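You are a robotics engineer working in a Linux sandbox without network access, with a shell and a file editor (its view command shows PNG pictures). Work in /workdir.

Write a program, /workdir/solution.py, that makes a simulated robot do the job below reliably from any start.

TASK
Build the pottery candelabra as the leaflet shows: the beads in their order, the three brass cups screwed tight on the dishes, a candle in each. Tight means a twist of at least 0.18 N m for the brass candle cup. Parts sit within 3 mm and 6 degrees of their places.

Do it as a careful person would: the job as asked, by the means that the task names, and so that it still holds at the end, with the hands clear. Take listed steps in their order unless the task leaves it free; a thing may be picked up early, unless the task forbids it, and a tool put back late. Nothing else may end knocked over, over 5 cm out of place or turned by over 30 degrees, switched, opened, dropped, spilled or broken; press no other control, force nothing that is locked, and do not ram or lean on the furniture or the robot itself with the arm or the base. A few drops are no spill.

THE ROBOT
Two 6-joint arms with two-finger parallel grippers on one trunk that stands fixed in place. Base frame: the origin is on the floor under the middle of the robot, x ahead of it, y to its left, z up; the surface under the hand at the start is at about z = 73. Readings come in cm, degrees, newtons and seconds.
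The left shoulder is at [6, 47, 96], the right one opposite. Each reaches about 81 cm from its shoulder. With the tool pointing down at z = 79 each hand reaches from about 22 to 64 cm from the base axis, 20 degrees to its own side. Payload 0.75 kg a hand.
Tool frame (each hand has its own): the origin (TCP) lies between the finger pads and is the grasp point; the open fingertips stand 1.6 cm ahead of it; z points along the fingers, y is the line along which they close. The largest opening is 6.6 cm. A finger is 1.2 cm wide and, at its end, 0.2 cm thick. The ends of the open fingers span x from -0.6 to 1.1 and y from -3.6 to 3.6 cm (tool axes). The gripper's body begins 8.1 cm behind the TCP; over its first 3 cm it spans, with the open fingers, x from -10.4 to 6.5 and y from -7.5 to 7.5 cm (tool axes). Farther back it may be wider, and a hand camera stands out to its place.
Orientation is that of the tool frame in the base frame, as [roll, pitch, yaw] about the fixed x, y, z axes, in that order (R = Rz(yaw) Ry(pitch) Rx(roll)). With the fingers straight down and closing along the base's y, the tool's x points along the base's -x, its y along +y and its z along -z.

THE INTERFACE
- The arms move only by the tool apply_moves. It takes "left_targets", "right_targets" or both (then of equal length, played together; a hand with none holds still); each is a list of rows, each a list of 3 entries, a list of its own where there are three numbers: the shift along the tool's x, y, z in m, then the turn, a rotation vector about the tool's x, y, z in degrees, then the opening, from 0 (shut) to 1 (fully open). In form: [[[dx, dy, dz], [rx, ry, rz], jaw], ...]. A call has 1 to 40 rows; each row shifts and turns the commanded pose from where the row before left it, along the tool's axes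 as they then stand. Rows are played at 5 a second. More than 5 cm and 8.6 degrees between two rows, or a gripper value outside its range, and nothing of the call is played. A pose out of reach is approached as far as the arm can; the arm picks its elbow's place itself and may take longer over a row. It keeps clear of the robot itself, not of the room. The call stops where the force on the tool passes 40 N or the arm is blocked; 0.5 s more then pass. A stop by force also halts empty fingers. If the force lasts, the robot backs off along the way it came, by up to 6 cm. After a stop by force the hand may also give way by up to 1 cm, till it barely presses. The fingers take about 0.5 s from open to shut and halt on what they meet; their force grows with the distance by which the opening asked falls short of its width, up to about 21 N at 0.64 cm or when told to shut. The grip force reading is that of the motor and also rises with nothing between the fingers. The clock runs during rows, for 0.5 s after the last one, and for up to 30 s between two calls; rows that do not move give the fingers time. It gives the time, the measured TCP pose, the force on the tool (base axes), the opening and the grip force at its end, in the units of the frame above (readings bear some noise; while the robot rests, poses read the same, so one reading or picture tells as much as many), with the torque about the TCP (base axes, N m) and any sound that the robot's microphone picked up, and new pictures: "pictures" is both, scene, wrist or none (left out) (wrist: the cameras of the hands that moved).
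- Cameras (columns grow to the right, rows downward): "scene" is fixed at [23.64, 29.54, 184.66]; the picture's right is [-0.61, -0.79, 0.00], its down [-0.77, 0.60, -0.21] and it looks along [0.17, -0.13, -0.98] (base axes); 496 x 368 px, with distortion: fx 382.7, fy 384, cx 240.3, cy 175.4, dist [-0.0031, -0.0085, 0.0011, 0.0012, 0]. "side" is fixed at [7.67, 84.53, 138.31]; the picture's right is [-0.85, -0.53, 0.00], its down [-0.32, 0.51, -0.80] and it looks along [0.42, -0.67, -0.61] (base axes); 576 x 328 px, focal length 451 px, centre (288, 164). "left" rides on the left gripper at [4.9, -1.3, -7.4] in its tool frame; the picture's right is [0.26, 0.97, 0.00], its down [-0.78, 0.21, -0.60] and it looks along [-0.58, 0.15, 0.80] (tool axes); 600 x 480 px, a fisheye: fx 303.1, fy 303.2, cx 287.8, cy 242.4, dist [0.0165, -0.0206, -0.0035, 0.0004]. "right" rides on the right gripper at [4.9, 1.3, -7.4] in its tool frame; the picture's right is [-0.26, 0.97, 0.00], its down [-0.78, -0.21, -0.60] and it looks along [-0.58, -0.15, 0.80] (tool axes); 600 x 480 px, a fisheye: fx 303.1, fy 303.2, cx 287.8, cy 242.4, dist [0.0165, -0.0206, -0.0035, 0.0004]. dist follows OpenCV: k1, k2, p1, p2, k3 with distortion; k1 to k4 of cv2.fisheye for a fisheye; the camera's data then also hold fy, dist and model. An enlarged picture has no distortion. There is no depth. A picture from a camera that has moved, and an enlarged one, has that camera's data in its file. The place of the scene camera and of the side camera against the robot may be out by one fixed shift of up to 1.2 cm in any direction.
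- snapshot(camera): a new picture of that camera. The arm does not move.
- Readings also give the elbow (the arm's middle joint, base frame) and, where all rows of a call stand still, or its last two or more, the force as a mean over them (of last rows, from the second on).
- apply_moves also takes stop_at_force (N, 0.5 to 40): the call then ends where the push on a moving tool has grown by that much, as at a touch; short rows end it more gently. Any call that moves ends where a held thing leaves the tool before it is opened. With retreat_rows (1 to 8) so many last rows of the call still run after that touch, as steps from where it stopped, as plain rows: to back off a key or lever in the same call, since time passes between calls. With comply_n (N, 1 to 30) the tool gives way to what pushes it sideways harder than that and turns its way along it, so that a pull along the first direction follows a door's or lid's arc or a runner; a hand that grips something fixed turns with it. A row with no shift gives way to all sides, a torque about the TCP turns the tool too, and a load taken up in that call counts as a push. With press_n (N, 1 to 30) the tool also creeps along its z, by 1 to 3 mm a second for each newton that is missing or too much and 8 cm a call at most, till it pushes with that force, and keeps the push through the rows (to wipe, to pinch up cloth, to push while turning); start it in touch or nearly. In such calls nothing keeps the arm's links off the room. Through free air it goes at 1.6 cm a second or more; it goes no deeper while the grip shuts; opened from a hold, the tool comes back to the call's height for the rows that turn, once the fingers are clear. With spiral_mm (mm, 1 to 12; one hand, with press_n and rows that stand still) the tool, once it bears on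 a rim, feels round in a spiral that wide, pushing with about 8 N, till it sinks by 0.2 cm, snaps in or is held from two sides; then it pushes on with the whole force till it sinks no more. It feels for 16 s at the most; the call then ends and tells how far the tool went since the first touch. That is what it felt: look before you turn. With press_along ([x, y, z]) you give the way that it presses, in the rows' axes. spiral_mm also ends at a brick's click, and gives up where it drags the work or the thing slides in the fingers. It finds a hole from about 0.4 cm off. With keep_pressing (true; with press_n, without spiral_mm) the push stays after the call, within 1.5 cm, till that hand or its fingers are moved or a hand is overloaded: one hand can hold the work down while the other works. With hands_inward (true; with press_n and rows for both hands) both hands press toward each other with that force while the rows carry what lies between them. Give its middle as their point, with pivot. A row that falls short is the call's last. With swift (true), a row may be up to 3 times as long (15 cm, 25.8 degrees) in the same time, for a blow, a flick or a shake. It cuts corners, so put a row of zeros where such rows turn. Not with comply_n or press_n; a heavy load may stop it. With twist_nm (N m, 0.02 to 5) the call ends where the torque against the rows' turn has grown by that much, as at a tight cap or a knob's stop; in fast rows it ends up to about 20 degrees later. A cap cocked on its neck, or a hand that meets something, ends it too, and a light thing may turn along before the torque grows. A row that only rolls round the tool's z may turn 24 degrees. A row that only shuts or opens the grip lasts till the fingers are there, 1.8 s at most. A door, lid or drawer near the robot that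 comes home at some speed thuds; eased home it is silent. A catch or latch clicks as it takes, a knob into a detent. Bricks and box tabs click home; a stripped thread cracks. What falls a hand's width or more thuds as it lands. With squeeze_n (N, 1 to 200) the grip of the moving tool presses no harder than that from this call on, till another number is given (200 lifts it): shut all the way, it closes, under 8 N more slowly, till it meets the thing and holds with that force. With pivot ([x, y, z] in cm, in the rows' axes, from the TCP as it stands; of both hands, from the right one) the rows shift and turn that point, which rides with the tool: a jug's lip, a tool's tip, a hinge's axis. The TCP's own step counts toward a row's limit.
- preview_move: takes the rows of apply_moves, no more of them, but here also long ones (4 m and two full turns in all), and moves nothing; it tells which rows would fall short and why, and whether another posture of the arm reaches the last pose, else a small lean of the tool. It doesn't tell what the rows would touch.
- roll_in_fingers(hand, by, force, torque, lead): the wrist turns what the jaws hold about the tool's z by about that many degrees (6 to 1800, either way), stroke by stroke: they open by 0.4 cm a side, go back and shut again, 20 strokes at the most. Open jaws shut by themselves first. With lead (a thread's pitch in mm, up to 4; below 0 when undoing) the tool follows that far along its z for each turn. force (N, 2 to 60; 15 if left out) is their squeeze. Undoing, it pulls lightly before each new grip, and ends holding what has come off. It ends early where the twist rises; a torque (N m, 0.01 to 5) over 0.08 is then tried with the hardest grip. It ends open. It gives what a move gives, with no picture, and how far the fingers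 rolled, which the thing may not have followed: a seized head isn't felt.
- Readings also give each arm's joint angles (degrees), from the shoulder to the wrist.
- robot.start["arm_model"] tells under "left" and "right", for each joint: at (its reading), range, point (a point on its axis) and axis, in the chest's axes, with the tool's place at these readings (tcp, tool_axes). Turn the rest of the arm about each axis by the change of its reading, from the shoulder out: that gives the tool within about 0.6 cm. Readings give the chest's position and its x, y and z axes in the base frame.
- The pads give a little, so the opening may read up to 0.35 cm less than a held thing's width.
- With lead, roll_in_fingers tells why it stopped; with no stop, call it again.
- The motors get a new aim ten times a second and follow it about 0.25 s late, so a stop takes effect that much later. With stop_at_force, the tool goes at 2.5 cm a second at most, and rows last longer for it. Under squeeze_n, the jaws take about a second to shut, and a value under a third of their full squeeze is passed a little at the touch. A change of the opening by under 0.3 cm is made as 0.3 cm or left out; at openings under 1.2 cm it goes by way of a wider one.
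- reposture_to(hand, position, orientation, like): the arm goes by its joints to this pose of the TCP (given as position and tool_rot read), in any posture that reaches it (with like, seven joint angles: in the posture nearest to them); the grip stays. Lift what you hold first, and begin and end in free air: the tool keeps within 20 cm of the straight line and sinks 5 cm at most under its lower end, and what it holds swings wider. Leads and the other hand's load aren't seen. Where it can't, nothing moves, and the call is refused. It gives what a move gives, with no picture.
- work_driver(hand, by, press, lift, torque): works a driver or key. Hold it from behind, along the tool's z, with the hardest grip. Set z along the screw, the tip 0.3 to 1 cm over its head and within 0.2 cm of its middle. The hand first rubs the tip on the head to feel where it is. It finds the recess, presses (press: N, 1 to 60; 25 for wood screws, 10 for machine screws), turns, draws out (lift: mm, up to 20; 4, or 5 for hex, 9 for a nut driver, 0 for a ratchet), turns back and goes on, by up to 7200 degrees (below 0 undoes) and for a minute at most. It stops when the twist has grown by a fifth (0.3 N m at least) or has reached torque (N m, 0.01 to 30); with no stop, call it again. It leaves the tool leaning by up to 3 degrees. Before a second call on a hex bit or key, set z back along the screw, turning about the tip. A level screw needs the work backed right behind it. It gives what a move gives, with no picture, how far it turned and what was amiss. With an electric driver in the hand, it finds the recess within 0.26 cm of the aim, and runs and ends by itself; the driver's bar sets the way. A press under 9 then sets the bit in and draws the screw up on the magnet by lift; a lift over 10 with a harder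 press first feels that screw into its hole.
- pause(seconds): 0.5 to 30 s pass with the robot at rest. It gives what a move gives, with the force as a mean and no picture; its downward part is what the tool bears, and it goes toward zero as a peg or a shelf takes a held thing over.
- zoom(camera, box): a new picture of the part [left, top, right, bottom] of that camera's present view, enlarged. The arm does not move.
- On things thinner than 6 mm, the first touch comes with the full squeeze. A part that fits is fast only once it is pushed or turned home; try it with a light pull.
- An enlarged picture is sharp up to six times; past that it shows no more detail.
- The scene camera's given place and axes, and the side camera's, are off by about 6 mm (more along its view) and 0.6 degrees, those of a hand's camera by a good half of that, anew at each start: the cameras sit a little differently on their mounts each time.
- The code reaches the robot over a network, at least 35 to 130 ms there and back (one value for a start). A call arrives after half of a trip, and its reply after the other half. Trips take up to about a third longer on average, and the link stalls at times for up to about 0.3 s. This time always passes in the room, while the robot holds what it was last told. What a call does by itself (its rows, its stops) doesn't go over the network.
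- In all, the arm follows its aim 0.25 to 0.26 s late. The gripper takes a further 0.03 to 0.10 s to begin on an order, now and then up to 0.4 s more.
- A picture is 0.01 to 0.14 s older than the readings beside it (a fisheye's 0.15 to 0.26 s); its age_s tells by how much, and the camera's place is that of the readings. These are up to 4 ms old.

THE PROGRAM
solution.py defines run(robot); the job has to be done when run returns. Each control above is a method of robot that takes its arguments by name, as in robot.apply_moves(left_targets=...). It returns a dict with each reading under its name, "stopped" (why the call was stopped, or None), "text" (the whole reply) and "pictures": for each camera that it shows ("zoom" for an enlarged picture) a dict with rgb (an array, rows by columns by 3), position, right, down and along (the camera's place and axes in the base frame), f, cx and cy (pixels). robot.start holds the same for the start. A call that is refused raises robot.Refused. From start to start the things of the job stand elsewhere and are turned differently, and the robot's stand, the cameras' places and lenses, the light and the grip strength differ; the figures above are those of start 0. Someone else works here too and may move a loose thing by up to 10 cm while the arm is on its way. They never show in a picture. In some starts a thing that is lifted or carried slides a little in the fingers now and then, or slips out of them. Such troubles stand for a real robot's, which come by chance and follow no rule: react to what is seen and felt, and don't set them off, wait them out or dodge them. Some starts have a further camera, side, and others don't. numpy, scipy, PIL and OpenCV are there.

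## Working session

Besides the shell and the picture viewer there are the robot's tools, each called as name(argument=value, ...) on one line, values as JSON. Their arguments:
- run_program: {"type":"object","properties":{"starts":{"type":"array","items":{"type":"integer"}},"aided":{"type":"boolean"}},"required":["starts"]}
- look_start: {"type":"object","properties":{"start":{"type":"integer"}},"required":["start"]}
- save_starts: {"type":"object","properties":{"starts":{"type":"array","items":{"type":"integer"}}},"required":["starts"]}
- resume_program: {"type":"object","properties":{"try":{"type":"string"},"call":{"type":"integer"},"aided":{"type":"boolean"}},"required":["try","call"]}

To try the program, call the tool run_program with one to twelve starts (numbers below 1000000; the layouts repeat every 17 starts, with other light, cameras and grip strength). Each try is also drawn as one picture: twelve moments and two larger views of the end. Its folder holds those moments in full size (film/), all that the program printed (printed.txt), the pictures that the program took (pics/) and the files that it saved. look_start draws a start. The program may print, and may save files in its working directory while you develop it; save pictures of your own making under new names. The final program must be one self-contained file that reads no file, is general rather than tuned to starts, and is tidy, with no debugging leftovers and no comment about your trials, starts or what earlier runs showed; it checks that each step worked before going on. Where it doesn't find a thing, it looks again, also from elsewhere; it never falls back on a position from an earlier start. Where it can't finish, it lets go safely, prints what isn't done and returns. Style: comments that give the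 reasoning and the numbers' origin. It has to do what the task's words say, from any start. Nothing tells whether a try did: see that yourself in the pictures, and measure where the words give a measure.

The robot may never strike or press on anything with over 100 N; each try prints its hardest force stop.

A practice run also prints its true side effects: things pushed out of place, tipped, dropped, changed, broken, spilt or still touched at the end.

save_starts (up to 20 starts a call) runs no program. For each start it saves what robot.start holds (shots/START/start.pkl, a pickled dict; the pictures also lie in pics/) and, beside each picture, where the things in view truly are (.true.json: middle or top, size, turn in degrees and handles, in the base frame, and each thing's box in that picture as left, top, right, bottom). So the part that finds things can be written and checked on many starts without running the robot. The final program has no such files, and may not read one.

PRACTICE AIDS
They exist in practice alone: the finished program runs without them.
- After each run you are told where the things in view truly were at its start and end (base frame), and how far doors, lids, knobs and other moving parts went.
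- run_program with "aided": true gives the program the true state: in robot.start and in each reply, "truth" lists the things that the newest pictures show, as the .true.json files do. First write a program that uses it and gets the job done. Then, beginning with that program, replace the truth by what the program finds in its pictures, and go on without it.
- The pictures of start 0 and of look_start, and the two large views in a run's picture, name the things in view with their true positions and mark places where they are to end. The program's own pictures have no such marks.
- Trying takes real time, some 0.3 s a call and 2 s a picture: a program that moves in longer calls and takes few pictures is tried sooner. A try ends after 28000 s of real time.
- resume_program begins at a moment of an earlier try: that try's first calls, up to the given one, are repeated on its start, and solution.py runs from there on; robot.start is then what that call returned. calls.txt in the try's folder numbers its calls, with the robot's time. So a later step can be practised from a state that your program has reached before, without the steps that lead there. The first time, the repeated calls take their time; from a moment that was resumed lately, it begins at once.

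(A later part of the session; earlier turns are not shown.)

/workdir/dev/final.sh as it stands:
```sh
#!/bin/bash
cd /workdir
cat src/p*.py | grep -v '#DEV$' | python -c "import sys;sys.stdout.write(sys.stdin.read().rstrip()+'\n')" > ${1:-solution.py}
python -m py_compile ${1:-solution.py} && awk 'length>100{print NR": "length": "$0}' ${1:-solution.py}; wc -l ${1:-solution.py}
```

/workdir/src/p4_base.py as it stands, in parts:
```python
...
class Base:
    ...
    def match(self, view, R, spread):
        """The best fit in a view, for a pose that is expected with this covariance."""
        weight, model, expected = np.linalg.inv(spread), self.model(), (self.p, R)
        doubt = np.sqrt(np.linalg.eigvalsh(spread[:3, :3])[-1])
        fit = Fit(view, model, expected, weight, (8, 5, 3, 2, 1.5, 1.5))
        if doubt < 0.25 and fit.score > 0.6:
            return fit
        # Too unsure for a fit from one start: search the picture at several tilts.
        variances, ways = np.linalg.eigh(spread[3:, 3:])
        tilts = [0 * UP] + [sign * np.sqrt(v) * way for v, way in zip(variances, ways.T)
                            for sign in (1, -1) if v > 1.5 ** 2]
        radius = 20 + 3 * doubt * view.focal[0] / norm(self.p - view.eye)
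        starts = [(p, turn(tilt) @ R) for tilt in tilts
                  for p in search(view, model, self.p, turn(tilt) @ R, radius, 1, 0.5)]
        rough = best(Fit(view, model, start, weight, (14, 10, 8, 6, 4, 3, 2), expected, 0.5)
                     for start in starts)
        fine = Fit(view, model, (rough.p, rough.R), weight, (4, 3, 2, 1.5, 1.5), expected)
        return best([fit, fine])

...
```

```bash
cd /workdir && sed -i 's/# Too unsure for a fit from one start: search the picture at several tilts./# Too unsure for a fit from one guess: search the picture at several tilts./' src/p4_base.py && cp -r src dev/src_030 && bash dev/final.sh && python dev/lint.py solution.py; grep -n -i "debug\|#DEV\|pickle\|open(\|imwrite\|truth\|trial\|earlier\|practice\|show(" solution.py; grep -n "#.*\bstart\|#.*\brun" solution.py; grep -n "^import\|^from" solution.py; awk 'length>100' solution.py | wc -l; python -m pyflakes solution.py 2>/dev/null; grep -n -B3 -A3 "^# -.* the job" solution.py; sed -n '/def stroke/,/return reached/p' solution.py; md5sum solution.py
```

```text
2095 solution.py
unused globals set()
undefined top self
undefined top index
unused in hides {'eye'}
unused attrs set()
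277:            # The outline of what lies behind a fisheye would run right round its picture.
438:# The links, as robot.start["arm_model"] gives them: the elbow sits 6 cm off the upper arm's line.
1311:        if held.kind == 'cup':       # it has to run true when the last joint turns
1497:SEATED = 0.15                        # N m; a cup that runs freely takes under 0.1
5:from functools import partial
6:from itertools import product
8:import cv2
9:import numpy as np
0
1482-        return cheapest(plans)
1483-
1484-
1485:# -------------------------------------------------------------------------------------- the job
1486-
1487-# The leaflet's steps 2 to 7: what goes on the first outer rod, the middle one and the other.
1488-LEAFLET = (('diamond', 'ball', 'diamond'), ('ball', 'disc', 'ball'), ('disc', 'barrel', 'disc'),
    def stroke(self, arm, seated=False):
        """Turn the held cup on by one stroke and let go.  Returns the twist that it reached."""
        if not seated:               # a stop by torque comes late and then turns the cup back a bit
            twist = arm.roll(STROKE - arm.sign * arm.q[5], 12, twist_nm=0.12)
            seated = arm.reply['stopped'] or twist > SEATED
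        # At its seat it is turned on in small steps.  The fingers slip on it from 0.2 to 0.35 N m
        # and would walk off it in a long slide, hence no more than 40 degrees.
        twists, reached = [], 0.0
        while (seated and reached < FIRM and len(twists) < 16
               and arm.sign * arm.q[5] < HIGHEST[5] - 3):
            twists.append(arm.roll(2.5, 3))
            if len(twists) >= 3:     # one reading scatters by 0.035 N m
                reached = max(reached, np.mean(twists[-3:]) - WRIST_FRICTION)
        # The fingers open under load: to take the strain off first might twist the cup back.
        arm.held = None
        arm.grip(open_for('cup', 0.5))
        return reached
0ce5391ec0e7194f27aaba8b6426cc7c  solution.py
```

run_program(starts=[4097,4098,4099,4101,4105,4106,4107,4108,4109,4110,4112,4113])

```text
start 4097: the program ran to its end; ended at 1102 s after 603 calls; force stops 0; side effects: none; picture: runs/030_start4097/film.png
truly, at the start (base frame, cm): candelabra base middle [36.3, 5.6, 80.0], turned 51.0 degrees; diamond bead middle [47.7, 29.6, 75.1], turned 99.0 degrees; ball bead middle [32.9, -24.7, 74.6], turned -77.0 degrees; disc bead middle [50.6, 41.4, 74.6], turned -59.0 degrees; drip dish middle [50.5, -17.6, 74.5], turned 66.0 degrees; beeswax candle middle [58.6, 22.0, 77.3], turned 146.0 degrees; ball bead middle [32.8, 42.3, 74.6], turned -167.0 degrees; disc bead middle [59.6, -8.9, 74.6], turned 114.0 degrees; barrel bead middle [47.5, 49.1, 76.4], turned 17.0 degrees; drip dish middle [60.5, -23.5, 74.5], turned -90.0 degrees; beeswax candle middle [59.4, 13.3, 77.3], turned -156.0 degrees; diamond bead middle [58.1, -35.3, 74.2], turned 105.0 degrees; ball bead middle [68.5, 19.8, 75.5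], turned -30.0 degrees; disc bead middle [24.0, -13.5, 73.7], turned -58.0 degrees; drip dish middle [68.5, 48.9, 74.5], turned -1.0 degrees; beeswax candle middle [59.8, 32.5, 77.3], turned 62.0 degrees
truly, at the end (base frame, cm): candelabra base middle [34.3, 3.2, 80.0], turned 49.0 degrees; diamond bead middle [27.8, -4.2, 76.3], turned 25.0 degrees; ball bead middle [34.4, 3.2, 77.1], turned -105.0 degrees; disc bead middle [27.6, -4.3, 81.4], turned -38.0 degrees; drip dish middle [34.0, 3.1, 85.8], turned -161.0 degrees; beeswax candle middle [33.9, 3.0, 90.2], turned 112.0 degrees; ball bead middle [27.8, -4.2, 79.1], turned 34.0 degrees; disc bead middle [34.3, 3.3, 79.4], turned 140.0 degrees; barrel bead middle [34.2, 3.2, 82.6], turned -66.0 degrees; drip dish middle [40.6, 10.7, 83.6], turned -44.0 degrees; beeswax candle middle [27.4, -4.4, 87.2], turned 169.0 degrees; diamond bead middle [40.9, 10.8, 77.1], turned -170.0 degrees; ball bead middle [40.8, 10.8, 79.9], turned -112.0 degrees; disc bead middle [40.7, 10.8, 82.2], turned -161.0 degrees; drip dish middle [27.6, -4.4, 82.8], turned -73.0 degrees; beeswax candle middle [40.5, 10.7, 88.0], turned 30.0 degrees
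Trouble while trying to put a disc on rod 1: the disc is no longer where it was.
The cup on rod 1 has taken a twist of 0.28 N m.
The cup on rod 3 has taken a twist of 0.26 N m.
The cup on rod 2 has taken a twist of 0.26 N m.
The candelabra is built.

start 4098: the program ran to its end; ended at 639 s after 290 calls; force stops 0; side effects: none; picture: runs/030_start4098/film.png
truly, at the start (base frame, cm): candelabra base middle [49.8, 1.6, 80.3], turned -96.0 degrees; diamond bead middle [45.4, 21.0, 75.1], turned -81.0 degrees; ball bead middle [44.2, -19.1, 75.5], turned 93.0 degrees; disc bead middle [52.5, 31.8, 74.6], turned 33.0 degrees; drip dish middle [28.0, -18.5, 73.6], turned 168.0 degrees; beeswax candle middle [62.5, 3.6, 77.3], turned -63.0 degrees; ball bead middle [43.2, 51.3, 74.6], turned -49.0 degrees; disc bead middle [67.7, -13.6, 74.6], turned -148.0 degrees; barrel bead middle [45.9, 27.3, 76.4], turned -177.0 degrees; drip dish middle [53.3, -29.3, 74.5], turned -137.0 degrees; beeswax candle middle [59.9, -3.3, 77.3], turned 151.0 degrees; diamond bead middle [57.3, -41.0, 74.6], turned -62.0 degrees; ball bead middle [63.3, 8.5, 75.5], turned -10.0 degrees; disc bead middle [61.6, -30.7, 74.6], turned 81.0 degrees; drip dish middle [70.8, 26.8, 74.5], turned -100.0 degrees; beeswax candle middle [68.7, 34.4, 77.3], turned -96.0 degrees
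truly, at the end (base frame, cm): candelabra base middle [31.7, 2.9, 79.4], turned -99.0 degrees; diamond bead middle [33.3, 12.8, 76.2], turned -39.0 degrees; ball bead middle [31.7, 2.8, 76.6], turned 89.0 degrees; disc bead middle [52.5, 31.8, 74.6], turned 33.0 degrees; drip dish middle [28.0, -18.5, 73.6], turned 168.0 degrees; beeswax candle middle [62.5, 3.6, 77.3], turned -63.0 degrees; ball bead middle [33.3, 12.7, 79.0], turned -138.0 degrees; disc bead middle [67.7, -13.6, 74.6], turned -148.0 degrees; barrel bead middle [45.9, 27.3, 76.4], turned -177.0 degrees; drip dish middle [53.3, -29.3, 74.5], turned -137.0 degrees; beeswax candle middle [59.9, -3.3, 77.3], turned 151.0 degrees; diamond bead middle [30.1, -6.9, 76.2], turned -101.0 degrees; ball bead middle [68.6, 3.5, 75.5], turned -11.0 degrees; disc bead middle [61.6, -30.7, 74.6], turned 81.0 degrees; drip dish middle [70.8, 26.8, 74.5], turned -100.0 degrees; beeswax candle middle [68.6, 34.4, 77.3], turned -96.0 degrees
Trouble while trying to put a ball on rod 2: the ball is no longer where it was.
Trouble while trying to put a ball on rod 3: no hand can get at one.
Trouble while trying to put a ball on rod 3: no hand can get at one.
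Trouble while trying to put a ball on rod 3: no hand can get at one.
Trouble while trying to put a ball on rod 3: no hand can get at one.
Trouble while trying to put a ball on rod 3: no hand can get at one.
Trouble while trying to put a ball on rod 3: no hand can get at one.
Trouble while trying to put a ball on rod 3: no hand can get at one.
Trouble while trying to put a ball on rod 3: no hand can get at one.
Trouble while trying to put a ball on rod 3: no hand can get at one.
Trouble while trying to put a ball on rod 3: no hand can get at one.
Trouble while trying to put a ball on rod 3: no hand can get at one.
Trouble while trying to put a ball on rod 3: no hand can get at one.
Not finished: could not put a ball on rod 3: no hand can get at one.  The steps after that are not done either.

start 4099: the program ran to its end; ended at 1050 s after 590 calls; force stops 0; side effects: none; picture: runs/030_start4099/film.png
truly, at the start (base frame, cm): candelabra base middle [48.0, 0.0, 80.3], turned -90.0 degrees; diamond bead middle [35.0, 4.8, 74.2], turned -111.0 degrees; ball bead middle [60.4, -45.9, 74.6], turned 93.0 degrees; disc bead middle [50.4, 36.8, 74.6], turned -139.0 degrees; drip dish middle [52.2, -31.0, 74.5], turned -7.0 degrees; beeswax candle middle [68.5, 9.2, 77.3], turned 20.0 degrees; ball bead middle [28.7, 29.8, 74.6], turned 81.0 degrees; disc bead middle [58.4, -3.2, 74.6], turned 95.0 degrees; barrel bead middle [33.2, 43.8, 75.5], turned -70.0 degrees; drip dish middle [62.0, -29.2, 74.5], turned -141.0 degrees; beeswax candle middle [55.2, -17.2, 77.3], turned 10.0 degrees; diamond bead middle [47.9, -21.6, 75.1], turned 85.0 degrees; ball bead middle [62.0, 8.3, 75.5], turned -133.0 degrees; disc bead middle [25.7, -35.8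, 73.7], turned 57.0 degrees; drip dish middle [72.9, 27.3, 74.3], turned -53.0 degrees; beeswax candle middle [61.1, 28.1, 77.3], turned 131.0 degrees
truly, at the end (base frame, cm): candelabra base middle [30.4, 2.0, 79.4], turned -105.0 degrees; diamond bead middle [27.7, -7.6, 76.2], turned -55.0 degrees; ball bead middle [33.1, 11.7, 79.0], turned 137.0 degrees; disc bead middle [33.0, 11.7, 81.3], turned 179.0 degrees; drip dish middle [27.8, -7.7, 82.6], turned 47.0 degrees; beeswax candle middle [33.0, 11.6, 87.1], turned 104.0 degrees; ball bead middle [27.8, -7.7, 79.0], turned 140.0 degrees; disc bead middle [30.4, 2.0, 78.9], turned 98.0 degrees; barrel bead middle [30.4, 2.1, 82.1], turned 135.0 degrees; drip dish middle [32.9, 11.7, 82.6], turned -98.0 degrees; beeswax candle middle [30.4, 2.1, 89.7], turned 44.0 degrees; diamond bead middle [33.0, 11.6, 76.2], turned 99.0 degrees; ball bead middle [30.4, 2.0, 76.6], turned -102.0 degrees; disc bead middle [27.8, -7.6, 81.3], turned -21.0 degrees; drip dish middle [30.4, 1.9, 85.2], turned -154.0 degrees; beeswax candle middle [27.7, -7.6, 87.1], turned 82.0 degrees
The cup on rod 1 has taken a twist of 0.26 N m.
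The cup on rod 3 has taken a twist of 0.26 N m.
The cup on rod 2 has taken a twist of 0.27 N m.
The candelabra is built.

start 4101: the program ran to its end; ended at 1149 s after 623 calls; force stops 0; side effects: none; picture: runs/030_start4101/film.png
truly, at the start (base frame, cm): candelabra base middle [49.6, 2.6, 80.3], turned 177.0 degrees; diamond bead middle [33.8, 28.1, 74.2], turned -150.0 degrees; ball bead middle [46.6, -23.2, 75.5], turned 70.0 degrees; disc bead middle [52.0, 37.0, 74.6], turned -90.0 degrees; drip dish middle [30.5, -11.8, 73.6], turned -88.0 degrees; beeswax candle middle [59.9, 22.4, 77.3], turned -17.0 degrees; ball bead middle [45.9, 46.8, 75.5], turned 135.0 degrees; disc bead middle [51.5, 18.5, 74.6], turned -82.0 degrees; barrel bead middle [32.5, 41.3, 75.5], turned 167.0 degrees; drip dish middle [55.6, -34.5, 73.6], turned -178.0 degrees; beeswax candle middle [68.5, -10.7, 77.3], turned 109.0 degrees; diamond bead middle [53.7, -16.6, 75.1], turned -25.0 degrees; ball bead middle [67.4, 20.5, 75.5], turned 98.0 degrees; disc bead middle [46.3, -36.2, 73.7], turned -35.0 degrees; drip dish middle [67.0, 32.1, 74.5], turned -45.0 degrees; beeswax candle middle [70.2, 43.3, 77.3], turned -122.0 degrees
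truly, at the end (base frame, cm): candelabra base middle [33.2, 11.4, 79.9], turned 178.0 degrees; diamond bead middle [43.2, 11.0, 77.1], turned -140.0 degrees; ball bead middle [33.3, 11.3, 77.1], turned 3.0 degrees; disc bead middle [33.1, 11.4, 79.4], turned -129.0 degrees; drip dish middle [23.1, 11.9, 82.7], turned -55.0 degrees; beeswax candle middle [32.8, 11.4, 90.2], turned -46.0 degrees; ball bead middle [43.2, 10.9, 79.9], turned 103.0 degrees; disc bead middle [43.0, 11.0, 82.2], turned -133.0 degrees; barrel bead middle [33.0, 11.4, 82.6], turned 126.0 degrees; drip dish middle [32.9, 11.4, 85.7], turned -148.0 degrees; beeswax candle middle [42.9, 11.0, 88.0], turned 126.0 degrees; diamond bead middle [23.3, 11.8, 76.3], turned 12.0 degrees; ball bead middle [23.1, 11.8, 79.1], turned -30.0 degrees; disc bead middle [23.2, 11.8, 81.4], turned 173.0 degrees; drip dish middle [42.9, 11.0, 83.5], turned -72.0 degrees; beeswax candle middle [22.9, 11.8, 87.2], turned 176.0 degrees
Trouble while trying to put a ball on rod 2: the ball does not stay put in the fingers.
The cup on rod 1 has taken a twist of 0.26 N m.
The cup on rod 3 has taken a twist of 0.26 N m.
The cup on rod 2 has taken a twist of 0.27 N m.
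The candelabra is built.

start 4105: the program ran to its end; ended at 1212 s after 744 calls; force stops 0; side effects: none; picture: runs/030_start4105/film.png
truly, at the start (base frame, cm): candelabra base middle [42.9, 6.9, 80.1], turned 166.0 degrees; diamond bead middle [44.2, 20.5, 75.1], turned -121.0 degrees; ball bead middle [42.3, -36.1, 74.6], turned 179.0 degrees; disc bead middle [56.7, 35.5, 74.6], turned -98.0 degrees; drip dish middle [57.5, -23.5, 74.5], turned -90.0 degrees; beeswax candle middle [64.8, -7.0, 77.3], turned 34.0 degrees; ball bead middle [38.2, 36.5, 74.6], turned 170.0 degrees; disc bead middle [63.2, 13.1, 74.6], turned 101.0 degrees; barrel bead middle [47.6, 43.7, 76.4], turned -27.0 degrees; drip dish middle [57.4, -33.5, 74.5], turned 125.0 degrees; beeswax candle middle [62.4, -0.9, 77.3], turned -113.0 degrees; diamond bead middle [39.4, -25.8, 74.2], turned 102.0 degrees; ball bead middle [72.2, 25.6, 75.5], turned -111.0 degrees; disc bead middle [53.8, -14.3, 74.6], turned 129.0 degrees; drip dish middle [67.8, 43.5, 74.5], turned 23.0 degrees; beeswax candle middle [76.7, 36.9, 77.3], turned -151.0 degrees
truly, at the end (base frame, cm): candelabra base middle [33.7, 13.9, 79.9], turned 176.0 degrees; diamond bead middle [43.8, 13.3, 77.1], turned -68.0 degrees; ball bead middle [23.8, 14.5, 79.1], turned 45.0 degrees; disc bead middle [43.6, 13.3, 82.2], turned -126.0 degrees; drip dish middle [23.6, 14.4, 82.7], turned 0.0 degrees; beeswax candle middle [33.3, 13.9, 90.2], turned 73.0 degrees; ball bead middle [43.7, 13.3, 79.9], turned 126.0 degrees; disc bead middle [33.8, 13.8, 79.4], turned 1.0 degrees; barrel bead middle [33.6, 13.9, 82.6], turned -72.0 degrees; drip dish middle [33.4, 14.0, 85.7],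 turned 155.0 degrees; beeswax candle middle [23.5, 14.6, 87.2], turned -62.0 degrees; diamond bead middle [23.9, 14.5, 76.3], turned -56.0 degrees; ball bead middle [33.8, 13.9, 77.1], turned -33.0 degrees; disc bead middle [23.7, 14.5, 81.4], turned -118.0 degrees; drip dish middle [43.5, 13.4, 83.5], turned -16.0 degrees; beeswax candle middle [43.3, 13.3, 88.0], turned 85.0 degrees
The cup on rod 1 has taken a twist of 0.24 N m.
The cup on rod 3 has taken a twist of 0.25 N m.
The cup on rod 2 has taken a twist of 0.23 N m.
The candelabra is built.

start 4106: the program ran to its end; ended at 978 s after 554 calls; force stops 0; side effects: none; picture: runs/030_start4106/film.png
truly, at the start (base frame, cm): candelabra base middle [34.5, 5.7, 79.9], turned -100.0 degrees; diamond bead middle [43.2, 28.1, 75.1], turned -88.0 degrees; ball bead middle [39.6, -20.2, 75.5], turned -87.0 degrees; disc bead middle [60.1, 45.6, 74.4], turned 112.0 degrees; drip dish middle [49.6, -28.6, 74.5], turned -1.0 degrees; beeswax candle middle [63.2, 15.0, 77.3], turned -134.0 degrees; ball bead middle [35.5, 30.5, 74.6], turned 39.0 degrees; disc bead middle [58.1, 4.5, 74.6], turned -94.0 degrees; barrel bead middle [46.0, 36.3, 76.4], turned 90.0 degrees; drip dish middle [58.5, -39.9, 73.6], turned 73.0 degrees; beeswax candle middle [58.7, 18.0, 77.3], turned 63.0 degrees; diamond bead middle [41.8, -13.8, 75.1], turned -33.0 degrees; ball bead middle [52.9, 17.7, 75.5], turned 67.0 degrees; disc bead middle [37.8, -28.5, 74.3], turned -112.0 degrees; drip dish middle [70.1, 40.0, 74.5], turned -168.0 degrees; beeswax candle middle [53.1, 41.0, 77.3], turned -136.0 degrees
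truly, at the end (base frame, cm): candelabra base middle [30.1, 1.4, 79.4], turned -101.0 degrees; diamond bead middle [31.9, 11.2, 76.2], turned -114.0 degrees; ball bead middle [30.0, 1.3, 76.6], turned 129.0 degrees; disc bead middle [32.0, 11.2, 81.3], turned 144.0 degrees; drip dish middle [30.1, 1.3, 85.2], turned -106.0 degrees; beeswax candle middle [31.9, 11.1, 87.1], turned -158.0 degrees; ball bead middle [28.1, -8.4, 79.0], turned -10.0 degrees; disc bead middle [30.1, 1.4, 78.9], turned -127.0 degrees; barrel bead middle [30.0, 1.4, 82.1], turned 43.0 degrees; drip dish middle [28.2, -8.5, 82.6], turned 112.0 degrees; beeswax candle middle [28.1, -8.4, 87.1], turned 24.0 degrees; diamond bead middle [28.1, -8.4, 76.2], turned 2.0 degrees; ball bead middle [32.0, 11.2, 79.0], turned 46.0 degrees; disc bead middle [28.1, -8.5, 81.3], turned -54.0 degrees; drip dish middle [31.9, 11.2, 82.6], turned -170.0 degrees; beeswax candle middle [30.1, 1.4, 89.7], turned 171.0 degrees
The cup on rod 1 has taken a twist of 0.26 N m.
The cup on rod 3 has taken a twist of 0.26 N m.
The cup on rod 2 has taken a twist of 0.27 N m.
The candelabra is built.

start 4107: the program ran to its end; ended at 1685 s after 776 calls; force stops 0; side effects: none; picture: runs/030_start4107/film.png
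truly, at the start (base frame, cm): candelabra base middle [43.2, -10.2, 80.3], turned 84.0 degrees; diamond bead middle [39.2, 11.4, 75.1], turned -48.0 degrees; ball bead middle [53.2, -46.2, 75.5], turned -134.0 degrees; disc bead middle [68.6, 30.8, 74.3], turned -119.0 degrees; drip dish middle [47.7, -29.7, 74.5], turned -22.0 degrees; beeswax candle middle [63.7, 7.9, 77.3], turned 2.0 degrees; ball bead middle [39.5, 18.9, 75.5], turned 10.0 degrees; disc bead middle [66.5, -23.7, 74.6], turned -136.0 degrees; barrel bead middle [35.5, 28.0, 74.7], turned 89.0 degrees; drip dish middle [38.8, -52.5, 73.9], turned -89.0 degrees; beeswax candle middle [56.1, -22.7, 77.3], turned 43.0 degrees; diamond bead middle [34.4, -40.0, 74.2], turned 152.0 degrees; ball bead middle [65.1, -13.5, 75.5], turned 111.0 degrees; disc bead middle [55.4, -55.8, 73.7], turned -59.0 degrees; drip dish middle [51.5, 19.2, 74.5], turned 40.0 degrees; beeswax candle middle [59.8, 21.9, 77.3], turned -160.0 degrees
truly, at the end (base frame, cm): candelabra base middle [30.1, -3.9, 79.9], turned 60.0 degrees; diamond bead middle [35.3, 4.8, 76.9], turned -7.0 degrees; ball bead middle [25.1, -12.5, 79.2], turned 9.0 degrees; disc bead middle [34.9, 4.8, 82.0], turned -81.0 degrees; drip dish middle [34.8, 4.8, 83.3], turned 172.0 degrees; beeswax candle middle [63.7, 7.9, 77.3], turned 2.0 degrees; ball bead middle [35.0, 4.8, 79.7], turned -14.0 degrees; disc bead middle [30.1, -3.9, 79.3], turned -76.0 degrees; barrel bead middle [29.9, -3.8, 82.5], turned -51.0 degrees; drip dish middle [29.7, -3.9, 85.7], turned 19.0 degrees; beeswax candle middle [56.1, -22.7, 77.3], turned 43.0 degrees; diamond bead middle [25.4, -12.6, 76.4], turned -1.0 degrees; ball bead middle [30.2, -3.8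, 77.0], turned -127.0 degrees; disc bead middle [25.1, -12.5, 81.5], turned 13.0 degrees; drip dish middle [24.9, -12.5, 82.8], turned -10.0 degrees; beeswax candle middle [59.8, 21.9, 77.3], turned -160.0 degrees
Trouble while trying to put a ball on rod 1: the ball is no longer where it was.
The cup on rod 1 has taken a twist of 0.27 N m.
The cup on rod 3 has taken a twist of 0.28 N m.
Trouble while trying to put a cup on rod 2: the cup is not on its rod.
Trouble while trying to put a cup on rod 2: none is to be seen.
Trouble while trying to put a cup on rod 2: no hand can get at one.
Trouble while trying to put a cup on rod 2: the cup is not where it was seen.
Trouble while trying to put a cup on rod 2: the cup is not where it was seen.
Trouble while trying to put a cup on rod 2: the cup is not where it was seen.
Trouble while trying to put a cup on rod 2: the fingers did not get hold of the cup.
Trouble while trying to put a cup on rod 2: the cup is not where it was seen.
Trouble while trying to put a cup on rod 2: the cup is not where it was seen.
Trouble while trying to put a cup on rod 2: the cup is not where it was seen.
Trouble while trying to put a cup on rod 2: the cup is no longer where it was.
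Trouble while trying to put a cup on rod 2: the cup is no longer where it was.
Not finished: could not put a cup on rod 2: the cup is no longer where it was.  The steps after that are not done either.

start 4108: the program ran to its end; ended at 1066 s after 571 calls; force stops 0; side effects: none; picture: runs/030_start4108/film.png
truly, at the start (base frame, cm): candelabra base middle [48.0, 0.0, 80.3], turned -90.0 degrees; diamond bead middle [37.8, 1.8, 74.6], turned 95.0 degrees; ball bead middle [41.1, -18.3, 75.5], turned 165.0 degrees; disc bead middle [53.4, 33.0, 74.6], turned 15.0 degrees; drip dish middle [37.0, -28.7, 74.1], turned -1.0 degrees; beeswax candle middle [61.6, -6.3, 77.3], turned 156.0 degrees; ball bead middle [41.4, 46.4, 74.6], turned -31.0 degrees; disc bead middle [57.7, -16.6, 74.6], turned 60.0 degrees; barrel bead middle [40.6, 29.5, 76.4], turned -63.0 degrees; drip dish middle [60.5, -33.5, 74.5], turned -90.0 degrees; beeswax candle middle [61.0, 3.9, 77.3], turned -74.0 degrees; diamond bead middle [46.6, -33.5, 75.1], turned 53.0 degrees; ball bead middle [57.3, -1.0, 75.5], turned 172.0 degrees; disc bead middle [51.4, -44.8, 73.7], turned 118.0 degrees; drip dish middle [66.5, 38.6, 74.5], turned -132.0 degrees; beeswax candle middle [59.4, 37.3, 77.3], turned -177.0 degrees
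truly, at the end (base frame, cm): candelabra base middle [30.4, 2.1, 79.4], turned -106.0 degrees; diamond bead middle [27.6, -7.6, 76.2], turned 147.0 degrees; ball bead middle [33.2, 11.7, 79.0], turned 148.0 degrees; disc bead middle [30.5, 2.1, 78.9], turned -26.0 degrees; drip dish middle [27.7, -7.5, 82.6], turned 55.0 degrees; beeswax candle middle [33.2, 11.7, 87.1], turned -175.0 degrees; ball bead middle [27.6, -7.5, 79.0], turned 169.0 degrees; disc bead middle [33.2, 11.7, 81.3], turned 75.0 degrees; barrel bead middle [30.4, 2.2, 82.1], turned -107.0 degrees; drip dish middle [33.1, 11.7, 82.6], turned -59.0 degrees; beeswax candle middle [27.7, -7.5, 87.1], turned -104.0 degrees; diamond bead middle [33.2, 11.7, 76.2], turned 107.0 degrees; ball bead middle [30.3, 2.1, 76.6], turned -65.0 degrees; disc bead middle [27.7, -7.5, 81.3], turned -154.0 degrees; drip dish middle [30.3, 2.2, 85.2], turned -142.0 degrees; beeswax candle middle [30.4, 2.1, 89.7], turned 132.0 degrees
The cup on rod 1 has taken a twist of 0.26 N m.
The cup on rod 3 has taken a twist of 0.26 N m.
The cup on rod 2 has taken a twist of 0.26 N m.
The candelabra is built.

start 4109: the program ran to its end; ended at 1153 s after 613 calls; force stops 0; side effects: none; picture: runs/030_start4109/film.png
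truly, at the start (base frame, cm): candelabra base middle [41.0, 4.2, 80.0], turned -43.0 degrees; diamond bead middle [55.0, 22.9, 75.1], turned -3.0 degrees; ball bead middle [35.5, -28.8, 74.6], turned -42.0 degrees; disc bead middle [60.1, 31.6, 74.6], turned 44.0 degrees; drip dish middle [59.1, -35.3, 74.5], turned -103.0 degrees; beeswax candle middle [62.8, 17.9, 77.3], turned -35.0 degrees; ball bead middle [38.5, 40.7, 74.6], turned -123.0 degrees; disc bead middle [60.9, -2.6, 74.6], turned -93.0 degrees; barrel bead middle [41.5, 30.4, 75.5], turned 50.0 degrees; drip dish middle [36.1, -15.1, 73.6], turned 116.0 degrees; beeswax candle middle [66.8, -3.0, 77.3], turned 60.0 degrees; diamond bead middle [49.0, -14.5, 75.1], turned -90.0 degrees; ball bead middle [68.2, 18.5, 75.5], turned -93.0 degrees; disc bead middle [50.8, -33.7, 74.6], turned 178.0 degrees; drip dish middle [58.9, 42.8, 74.5], turned -27.0 degrees; beeswax candle middle [74.6, 33.5, 77.3], turned 2.0 degrees
truly, at the end (base frame, cm): candelabra base middle [33.7, 0.1, 79.4], turned -61.0 degrees; diamond bead middle [28.8, 8.9, 76.2], turned -67.0 degrees; ball bead middle [28.8, 8.9, 79.0], turned -108.0 degrees; disc bead middle [38.6, -8.7, 81.3], turned -30.0 degrees; drip dish middle [38.7, -8.6, 82.6], turned -4.0 degrees; beeswax candle middle [33.7, 0.1, 89.7], turned -69.0 degrees; ball bead middle [33.7, 0.1, 76.6], turned -133.0 degrees; disc bead middle [33.7, 0.1, 78.9], turned -114.0 degrees; barrel bead middle [33.7, 0.2, 82.1], turned 15.0 degrees; drip dish middle [33.7, 0.1, 85.2], turned 132.0 degrees; beeswax candle middle [28.9, 8.8, 87.1], turned 31.0 degrees; diamond bead middle [38.6, -8.6, 76.2], turned -77.0 degrees; ball bead middle [38.6, -8.6, 79.0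], turned -159.0 degrees; disc bead middle [28.8, 8.8, 81.3], turned -132.0 degrees; drip dish middle [28.8, 8.8, 82.6], turned -83.0 degrees; beeswax candle middle [38.7, -8.6, 87.1], turned -46.0 degrees
Trouble while trying to put a ball on rod 2: the ball is no longer where it was.
The cup on rod 1 has taken a twist of 0.28 N m.
The cup on rod 3 has taken a twist of 0.29 N m.
The cup on rod 2 has taken a twist of 0.25 N m.
The candelabra is built.

start 4110: the program ran to its end; ended at 1101 s after 612 calls; force stops 0; side effects: none; picture: runs/030_start4110/film.png
truly, at the start (base frame, cm): candelabra base middle [46.3, 3.6, 80.3], turned 142.0 degrees; diamond bead middle [46.1, 24.1, 75.1], turned -172.0 degrees; ball bead middle [31.6, -24.4, 74.6], turned 26.0 degrees; disc bead middle [59.2, 25.4, 74.6], turned -15.0 degrees; drip dish middle [52.5, -28.5, 74.5], turned -90.0 degrees; beeswax candle middle [67.4, 8.5, 77.3], turned -1.0 degrees; ball bead middle [30.4, 26.8, 74.6], turned -82.0 degrees; disc bead middle [66.8, -13.8, 74.6], turned 35.0 degrees; barrel bead middle [43.4, 31.7, 76.4], turned 129.0 degrees; drip dish middle [52.2, -46.1, 73.6], turned 170.0 degrees; beeswax candle middle [59.5, -13.7, 77.3], turned 25.0 degrees; diamond bead middle [49.8, -21.1, 75.1], turned 155.0 degrees; ball bead middle [68.8, 17.6, 75.5], turned 167.0 degrees; disc bead middle [48.6, -37.7, 74.6], turned -11.0 degrees; drip dish middle [53.3, 37.4, 74.5], turned 38.0 degrees; beeswax candle middle [71.5, 33.3, 77.3], turned -70.0 degrees
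truly, at the end (base frame, cm): candelabra base middle [35.9, -6.0, 80.0], turned 151.0 degrees; diamond bead middle [27.2, -1.2, 76.3], turned 122.0 degrees; ball bead middle [44.7, -10.9, 80.0], turned -3.0 degrees; disc bead middle [35.9, -6.0, 79.4], turned -54.0 degrees; drip dish middle [26.9, -1.2, 82.8], turned -56.0 degrees; beeswax candle middle [44.3, -10.8, 88.1], turned -25.0 degrees; ball bead middle [27.1, -1.2, 79.1], turned -129.0 degrees; disc bead middle [27.0, -1.2, 81.4], turned 101.0 degrees; barrel bead middle [35.7, -6.0, 82.6], turned 83.0 degrees; drip dish middle [35.5, -6.0, 85.8], turned -87.0 degrees; beeswax candle middle [35.4, -6.0, 90.2], turned 88.0 degrees; diamond bead middle [44.7, -10.9, 77.2], turned -174.0 degrees; ball bead middle [36.0, -6.1, 77.2], turned 73.0 degrees; disc bead middle [44.5, -10.9, 82.3], turned 29.0 degrees; drip dish middle [44.4, -10.9, 83.6], turned -101.0 degrees; beeswax candle middle [26.8, -1.3, 87.2], turned -124.0 degrees
The cup on rod 1 has taken a twist of 0.26 N m.
The cup on rod 3 has taken a twist of 0.26 N m.
The cup on rod 2 has taken a twist of 0.26 N m.
The candelabra is built.

start 4112: the program ran to its end; ended at 1151 s after 642 calls; force stops 0; side effects: none; picture: runs/030_start4112/film.png
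truly, at the start (base frame, cm): candelabra base middle [50.1, -4.1, 80.3], turned -88.0 degrees; diamond bead middle [37.7, 0.8, 74.6], turned 80.0 degrees; ball bead middle [56.0, -59.4, 74.9], turned -79.0 degrees; disc bead middle [66.5, 25.5, 74.6], turned 112.0 degrees; drip dish middle [52.5, -38.5, 74.5], turned -90.0 degrees; beeswax candle middle [63.0, -1.5, 77.3], turned 143.0 degrees; ball bead middle [46.5, 16.1, 75.5], turned 121.0 degrees; disc bead middle [60.0, -22.1, 74.6], turned 124.0 degrees; barrel bead middle [42.8, 28.3, 76.4], turned -40.0 degrees; drip dish middle [23.8, -32.8, 73.6], turned 50.0 degrees; beeswax candle middle [68.6, -21.6, 77.3], turned -85.0 degrees; diamond bead middle [61.5, -49.7, 75.1], turned 86.0 degrees; ball bead middle [65.5, -12.8, 75.5], turned 58.0 degrees; disc bead middle [31.3, -49.4, 73.7], turned 40.0 degrees; drip dish middle [56.1, 18.1, 74.5], turned -67.0 degrees; beeswax candle middle [50.3, 29.3, 77.3], turned 19.0 degrees
truly, at the end (base frame, cm): candelabra base middle [30.0, -1.5, 79.4], turned -104.0 degrees; diamond bead middle [27.7, -11.2, 76.2], turned 156.0 degrees; ball bead middle [32.5, 8.2, 79.0], turned -121.0 degrees; disc bead middle [30.1, -1.5, 78.9], turned 67.0 degrees; drip dish middle [27.7, -11.3, 82.6], turned -42.0 degrees; beeswax candle middle [32.4, 8.3, 87.1], turned 179.0 degrees; ball bead middle [27.6, -11.3, 79.0], turned 89.0 degrees; disc bead middle [32.4, 8.2, 81.3], turned 143.0 degrees; barrel bead middle [30.1, -1.5, 82.1], turned -88.0 degrees; drip dish middle [30.0, -1.6, 85.2], turned -7.0 degrees; beeswax candle middle [27.6, -11.2, 87.1], turned -47.0 degrees; diamond bead middle [32.4, 8.2, 76.2], turned 93.0 degrees; ball bead middle [30.0,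 -1.5, 76.6], turned 179.0 degrees; disc bead middle [27.6, -11.3, 81.3], turned -157.0 degrees; drip dish middle [32.5, 8.2, 82.6], turned -91.0 degrees; beeswax candle middle [30.0, -1.5, 89.7], turned -23.0 degrees
The cup on rod 1 has taken a twist of 0.26 N m.
The cup on rod 3 has taken a twist of 0.26 N m.
The cup on rod 2 has taken a twist of 0.26 N m.
The candelabra is built.

start 4113: the program ran to its end; ended at 992 s after 580 calls; force stops 0; side effects: none; picture: runs/030_start4113/film.png
truly, at the start (base frame, cm): candelabra base middle [43.5, 0.7, 80.3], turned -83.0 degrees; diamond bead middle [39.3, 19.3, 75.1], turned 113.0 degrees; ball bead middle [34.9, -21.4, 74.6], turned -70.0 degrees; disc bead middle [54.5, 24.6, 74.6], turned -177.0 degrees; drip dish middle [59.8, -31.1, 74.5], turned 92.0 degrees; beeswax candle middle [54.3, 7.4, 77.3], turned 86.0 degrees; ball bead middle [48.5, 35.7, 75.5], turned 161.0 degrees; disc bead middle [57.2, 0.7, 74.6], turned 68.0 degrees; barrel bead middle [42.2, 37.6, 76.4], turned -102.0 degrees; drip dish middle [44.3, -36.8, 74.5], turned -104.0 degrees; beeswax candle middle [52.3, -20.3, 77.3], turned -176.0 degrees; diamond bead middle [28.4, -30.9, 74.2], turned 177.0 degrees; ball bead middle [62.4, 10.7, 75.5], turned -27.0 degrees; disc bead middle [27.7, -39.7, 73.7], turned 16.0 degrees; drip dish middle [56.0, 40.8, 74.3], turned 2.0 degrees; beeswax candle middle [54.1, 35.4, 77.3], turned -5.0 degrees
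truly, at the end (base frame, cm): candelabra base middle [30.7, 2.4, 79.4], turned -93.0 degrees; diamond bead middle [31.2, 12.4, 76.2], turned 110.0 degrees; ball bead middle [30.1, -7.6, 79.0], turned -9.0 degrees; disc bead middle [31.2, 12.4, 81.3], turned 144.0 degrees; drip dish middle [30.1, -7.5, 82.6], turned 136.0 degrees; beeswax candle middle [30.1, -7.6, 87.1], turned 59.0 degrees; ball bead middle [31.3, 12.4, 79.0], turned 120.0 degrees; disc bead middle [30.7, 2.5, 78.9], turned 171.0 degrees; barrel bead middle [30.7, 2.5, 82.1], turned -149.0 degrees; drip dish middle [30.7, 2.4, 85.2], turned 142.0 degrees; beeswax candle middle [31.2, 12.3, 87.1], turned -140.0 degrees; diamond bead middle [30.2, -7.5, 76.2], turned 109.0 degrees; ball bead middle [30.7, 2.4, 76.6], turned -126.0 degrees; disc bead middle [30.1, -7.7, 81.3], turned -65.0 degrees; drip dish middle [31.3, 12.4, 82.6], turned 37.0 degrees; beeswax candle middle [30.7, 2.4, 89.7], turned -51.0 degrees
Trouble while trying to put a ball on rod 3: the ball is no longer where it was.
The cup on rod 1 has taken a twist of 0.27 N m.
The cup on rod 3 has taken a twist of 0.26 N m.
The cup on rod 2 has taken a twist of 0.28 N m.
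The candelabra is built.
```

```bash
cd /workdir; ls runs | tail -15; ls runs/030_start4107; cat runs/030_start4107/printed.txt; md5sum solution.py; wc -l src/*
```

```text
029_start313
029_start314
029_start320
030_start4097
030_start4098
030_start4099
030_start4101
030_start4105
030_start4106
030_start4107
030_start4108
030_start4109
030_start4110
030_start4112
030_start4113
calls.txt
film
film.png
pics
printed.txt
solution.py
Trouble while trying to put a ball on rod 1: the ball is no longer where it was.
The cup on rod 1 has taken a twist of 0.27 N m.
The cup on rod 3 has taken a twist of 0.28 N m.
Trouble while trying to put a cup on rod 2: the cup is not on its rod.
Trouble while trying to put a cup on rod 2: none is to be seen.
Trouble while trying to put a cup on rod 2: no hand can get at one.
Trouble while trying to put a cup on rod 2: the cup is not where it was seen.
Trouble while trying to put a cup on rod 2: the cup is not where it was seen.
Trouble while trying to put a cup on rod 2: the cup is not where it was seen.
Trouble while trying to put a cup on rod 2: the fingers did not get hold of the cup.
Trouble while trying to put a cup on rod 2: the cup is not where it was seen.
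Trouble while trying to put a cup on rod 2: the cup is not where it was seen.
Trouble while trying to put a cup on rod 2: the cup is not where it was seen.
Trouble while trying to put a cup on rod 2: the cup is no longer where it was.
Trouble while trying to put a cup on rod 2: the cup is no longer where it was.
Not finished: could not put a cup on rod 2: the cup is no longer where it was.  The steps after that are not done either.
0ce5391ec0e7194f27aaba8b6426cc7c  solution.py
   234 src/p1_geometry.py
   201 src/p2_outline.py
   315 src/p3_arm.py
   105 src/p4_base.py
   232 src/p5_survey.py
   144 src/p6_room.py
   265 src/p7_plan.py
   641 src/p8_job.py
  2137 total
```

View /workdir/runs/030_start4107/film.png

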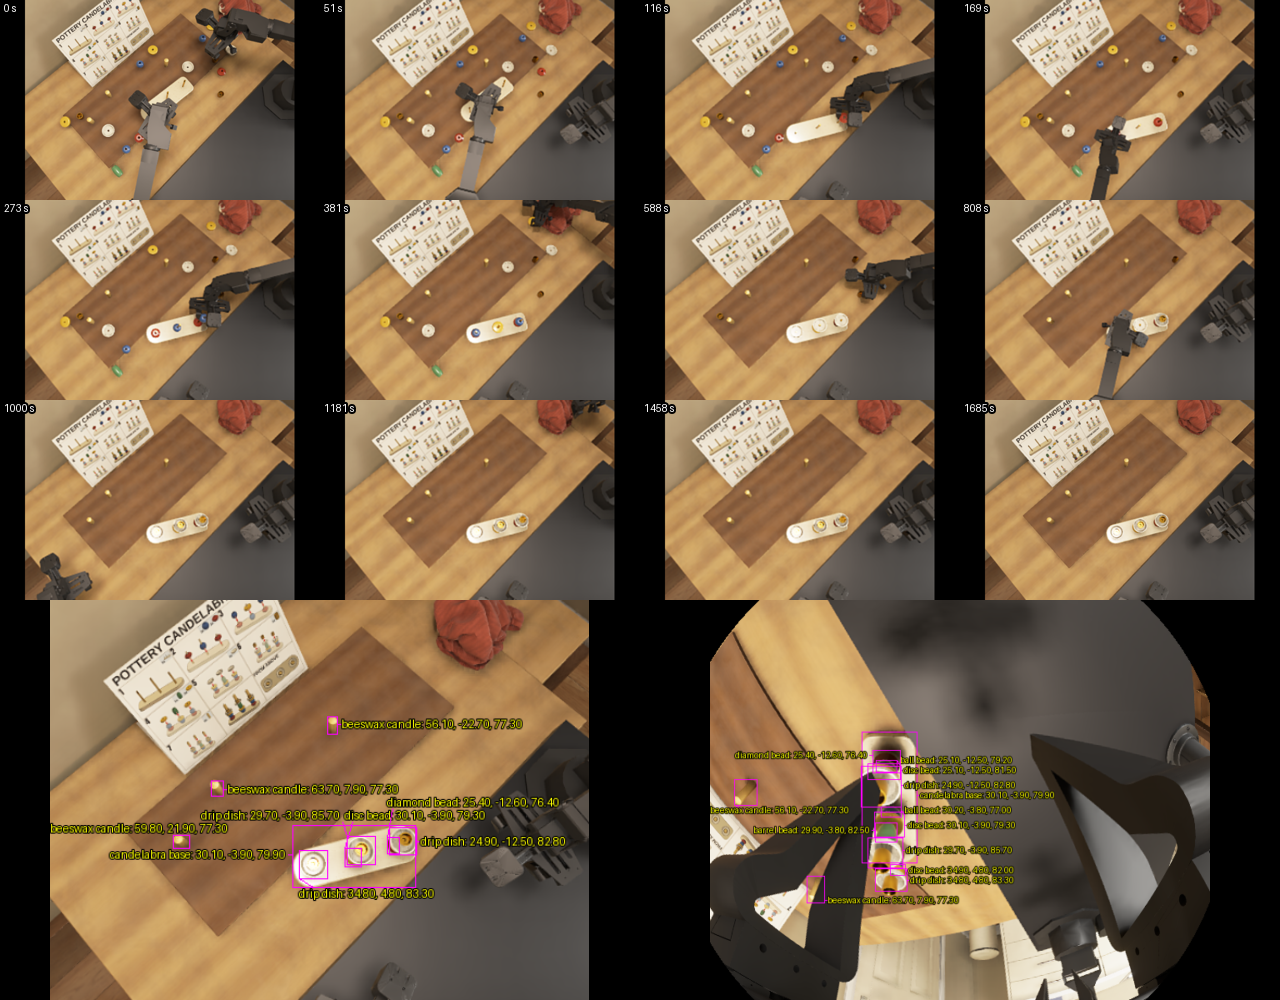

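```bash
cd /workdir; ls runs/030_start4107/film; ls runs/030_start4107/pics | wc -l; wc -l runs/030_start4107/calls.txt; awk 'NR%1==0' runs/030_start4107/calls.txt | cut -c1-160 | grep -n "roll_in" | tail -30
```

```text
00_0s.png
01_51s.png
02_116s.png
03_169s.png
04_273s.png
05_381s.png
06_588s.png
07_808s.png
08_1000s.png
09_1181s.png
10_1458s.png
11_1685s.png
656
776 runs/030_start4107/calls.txt
```

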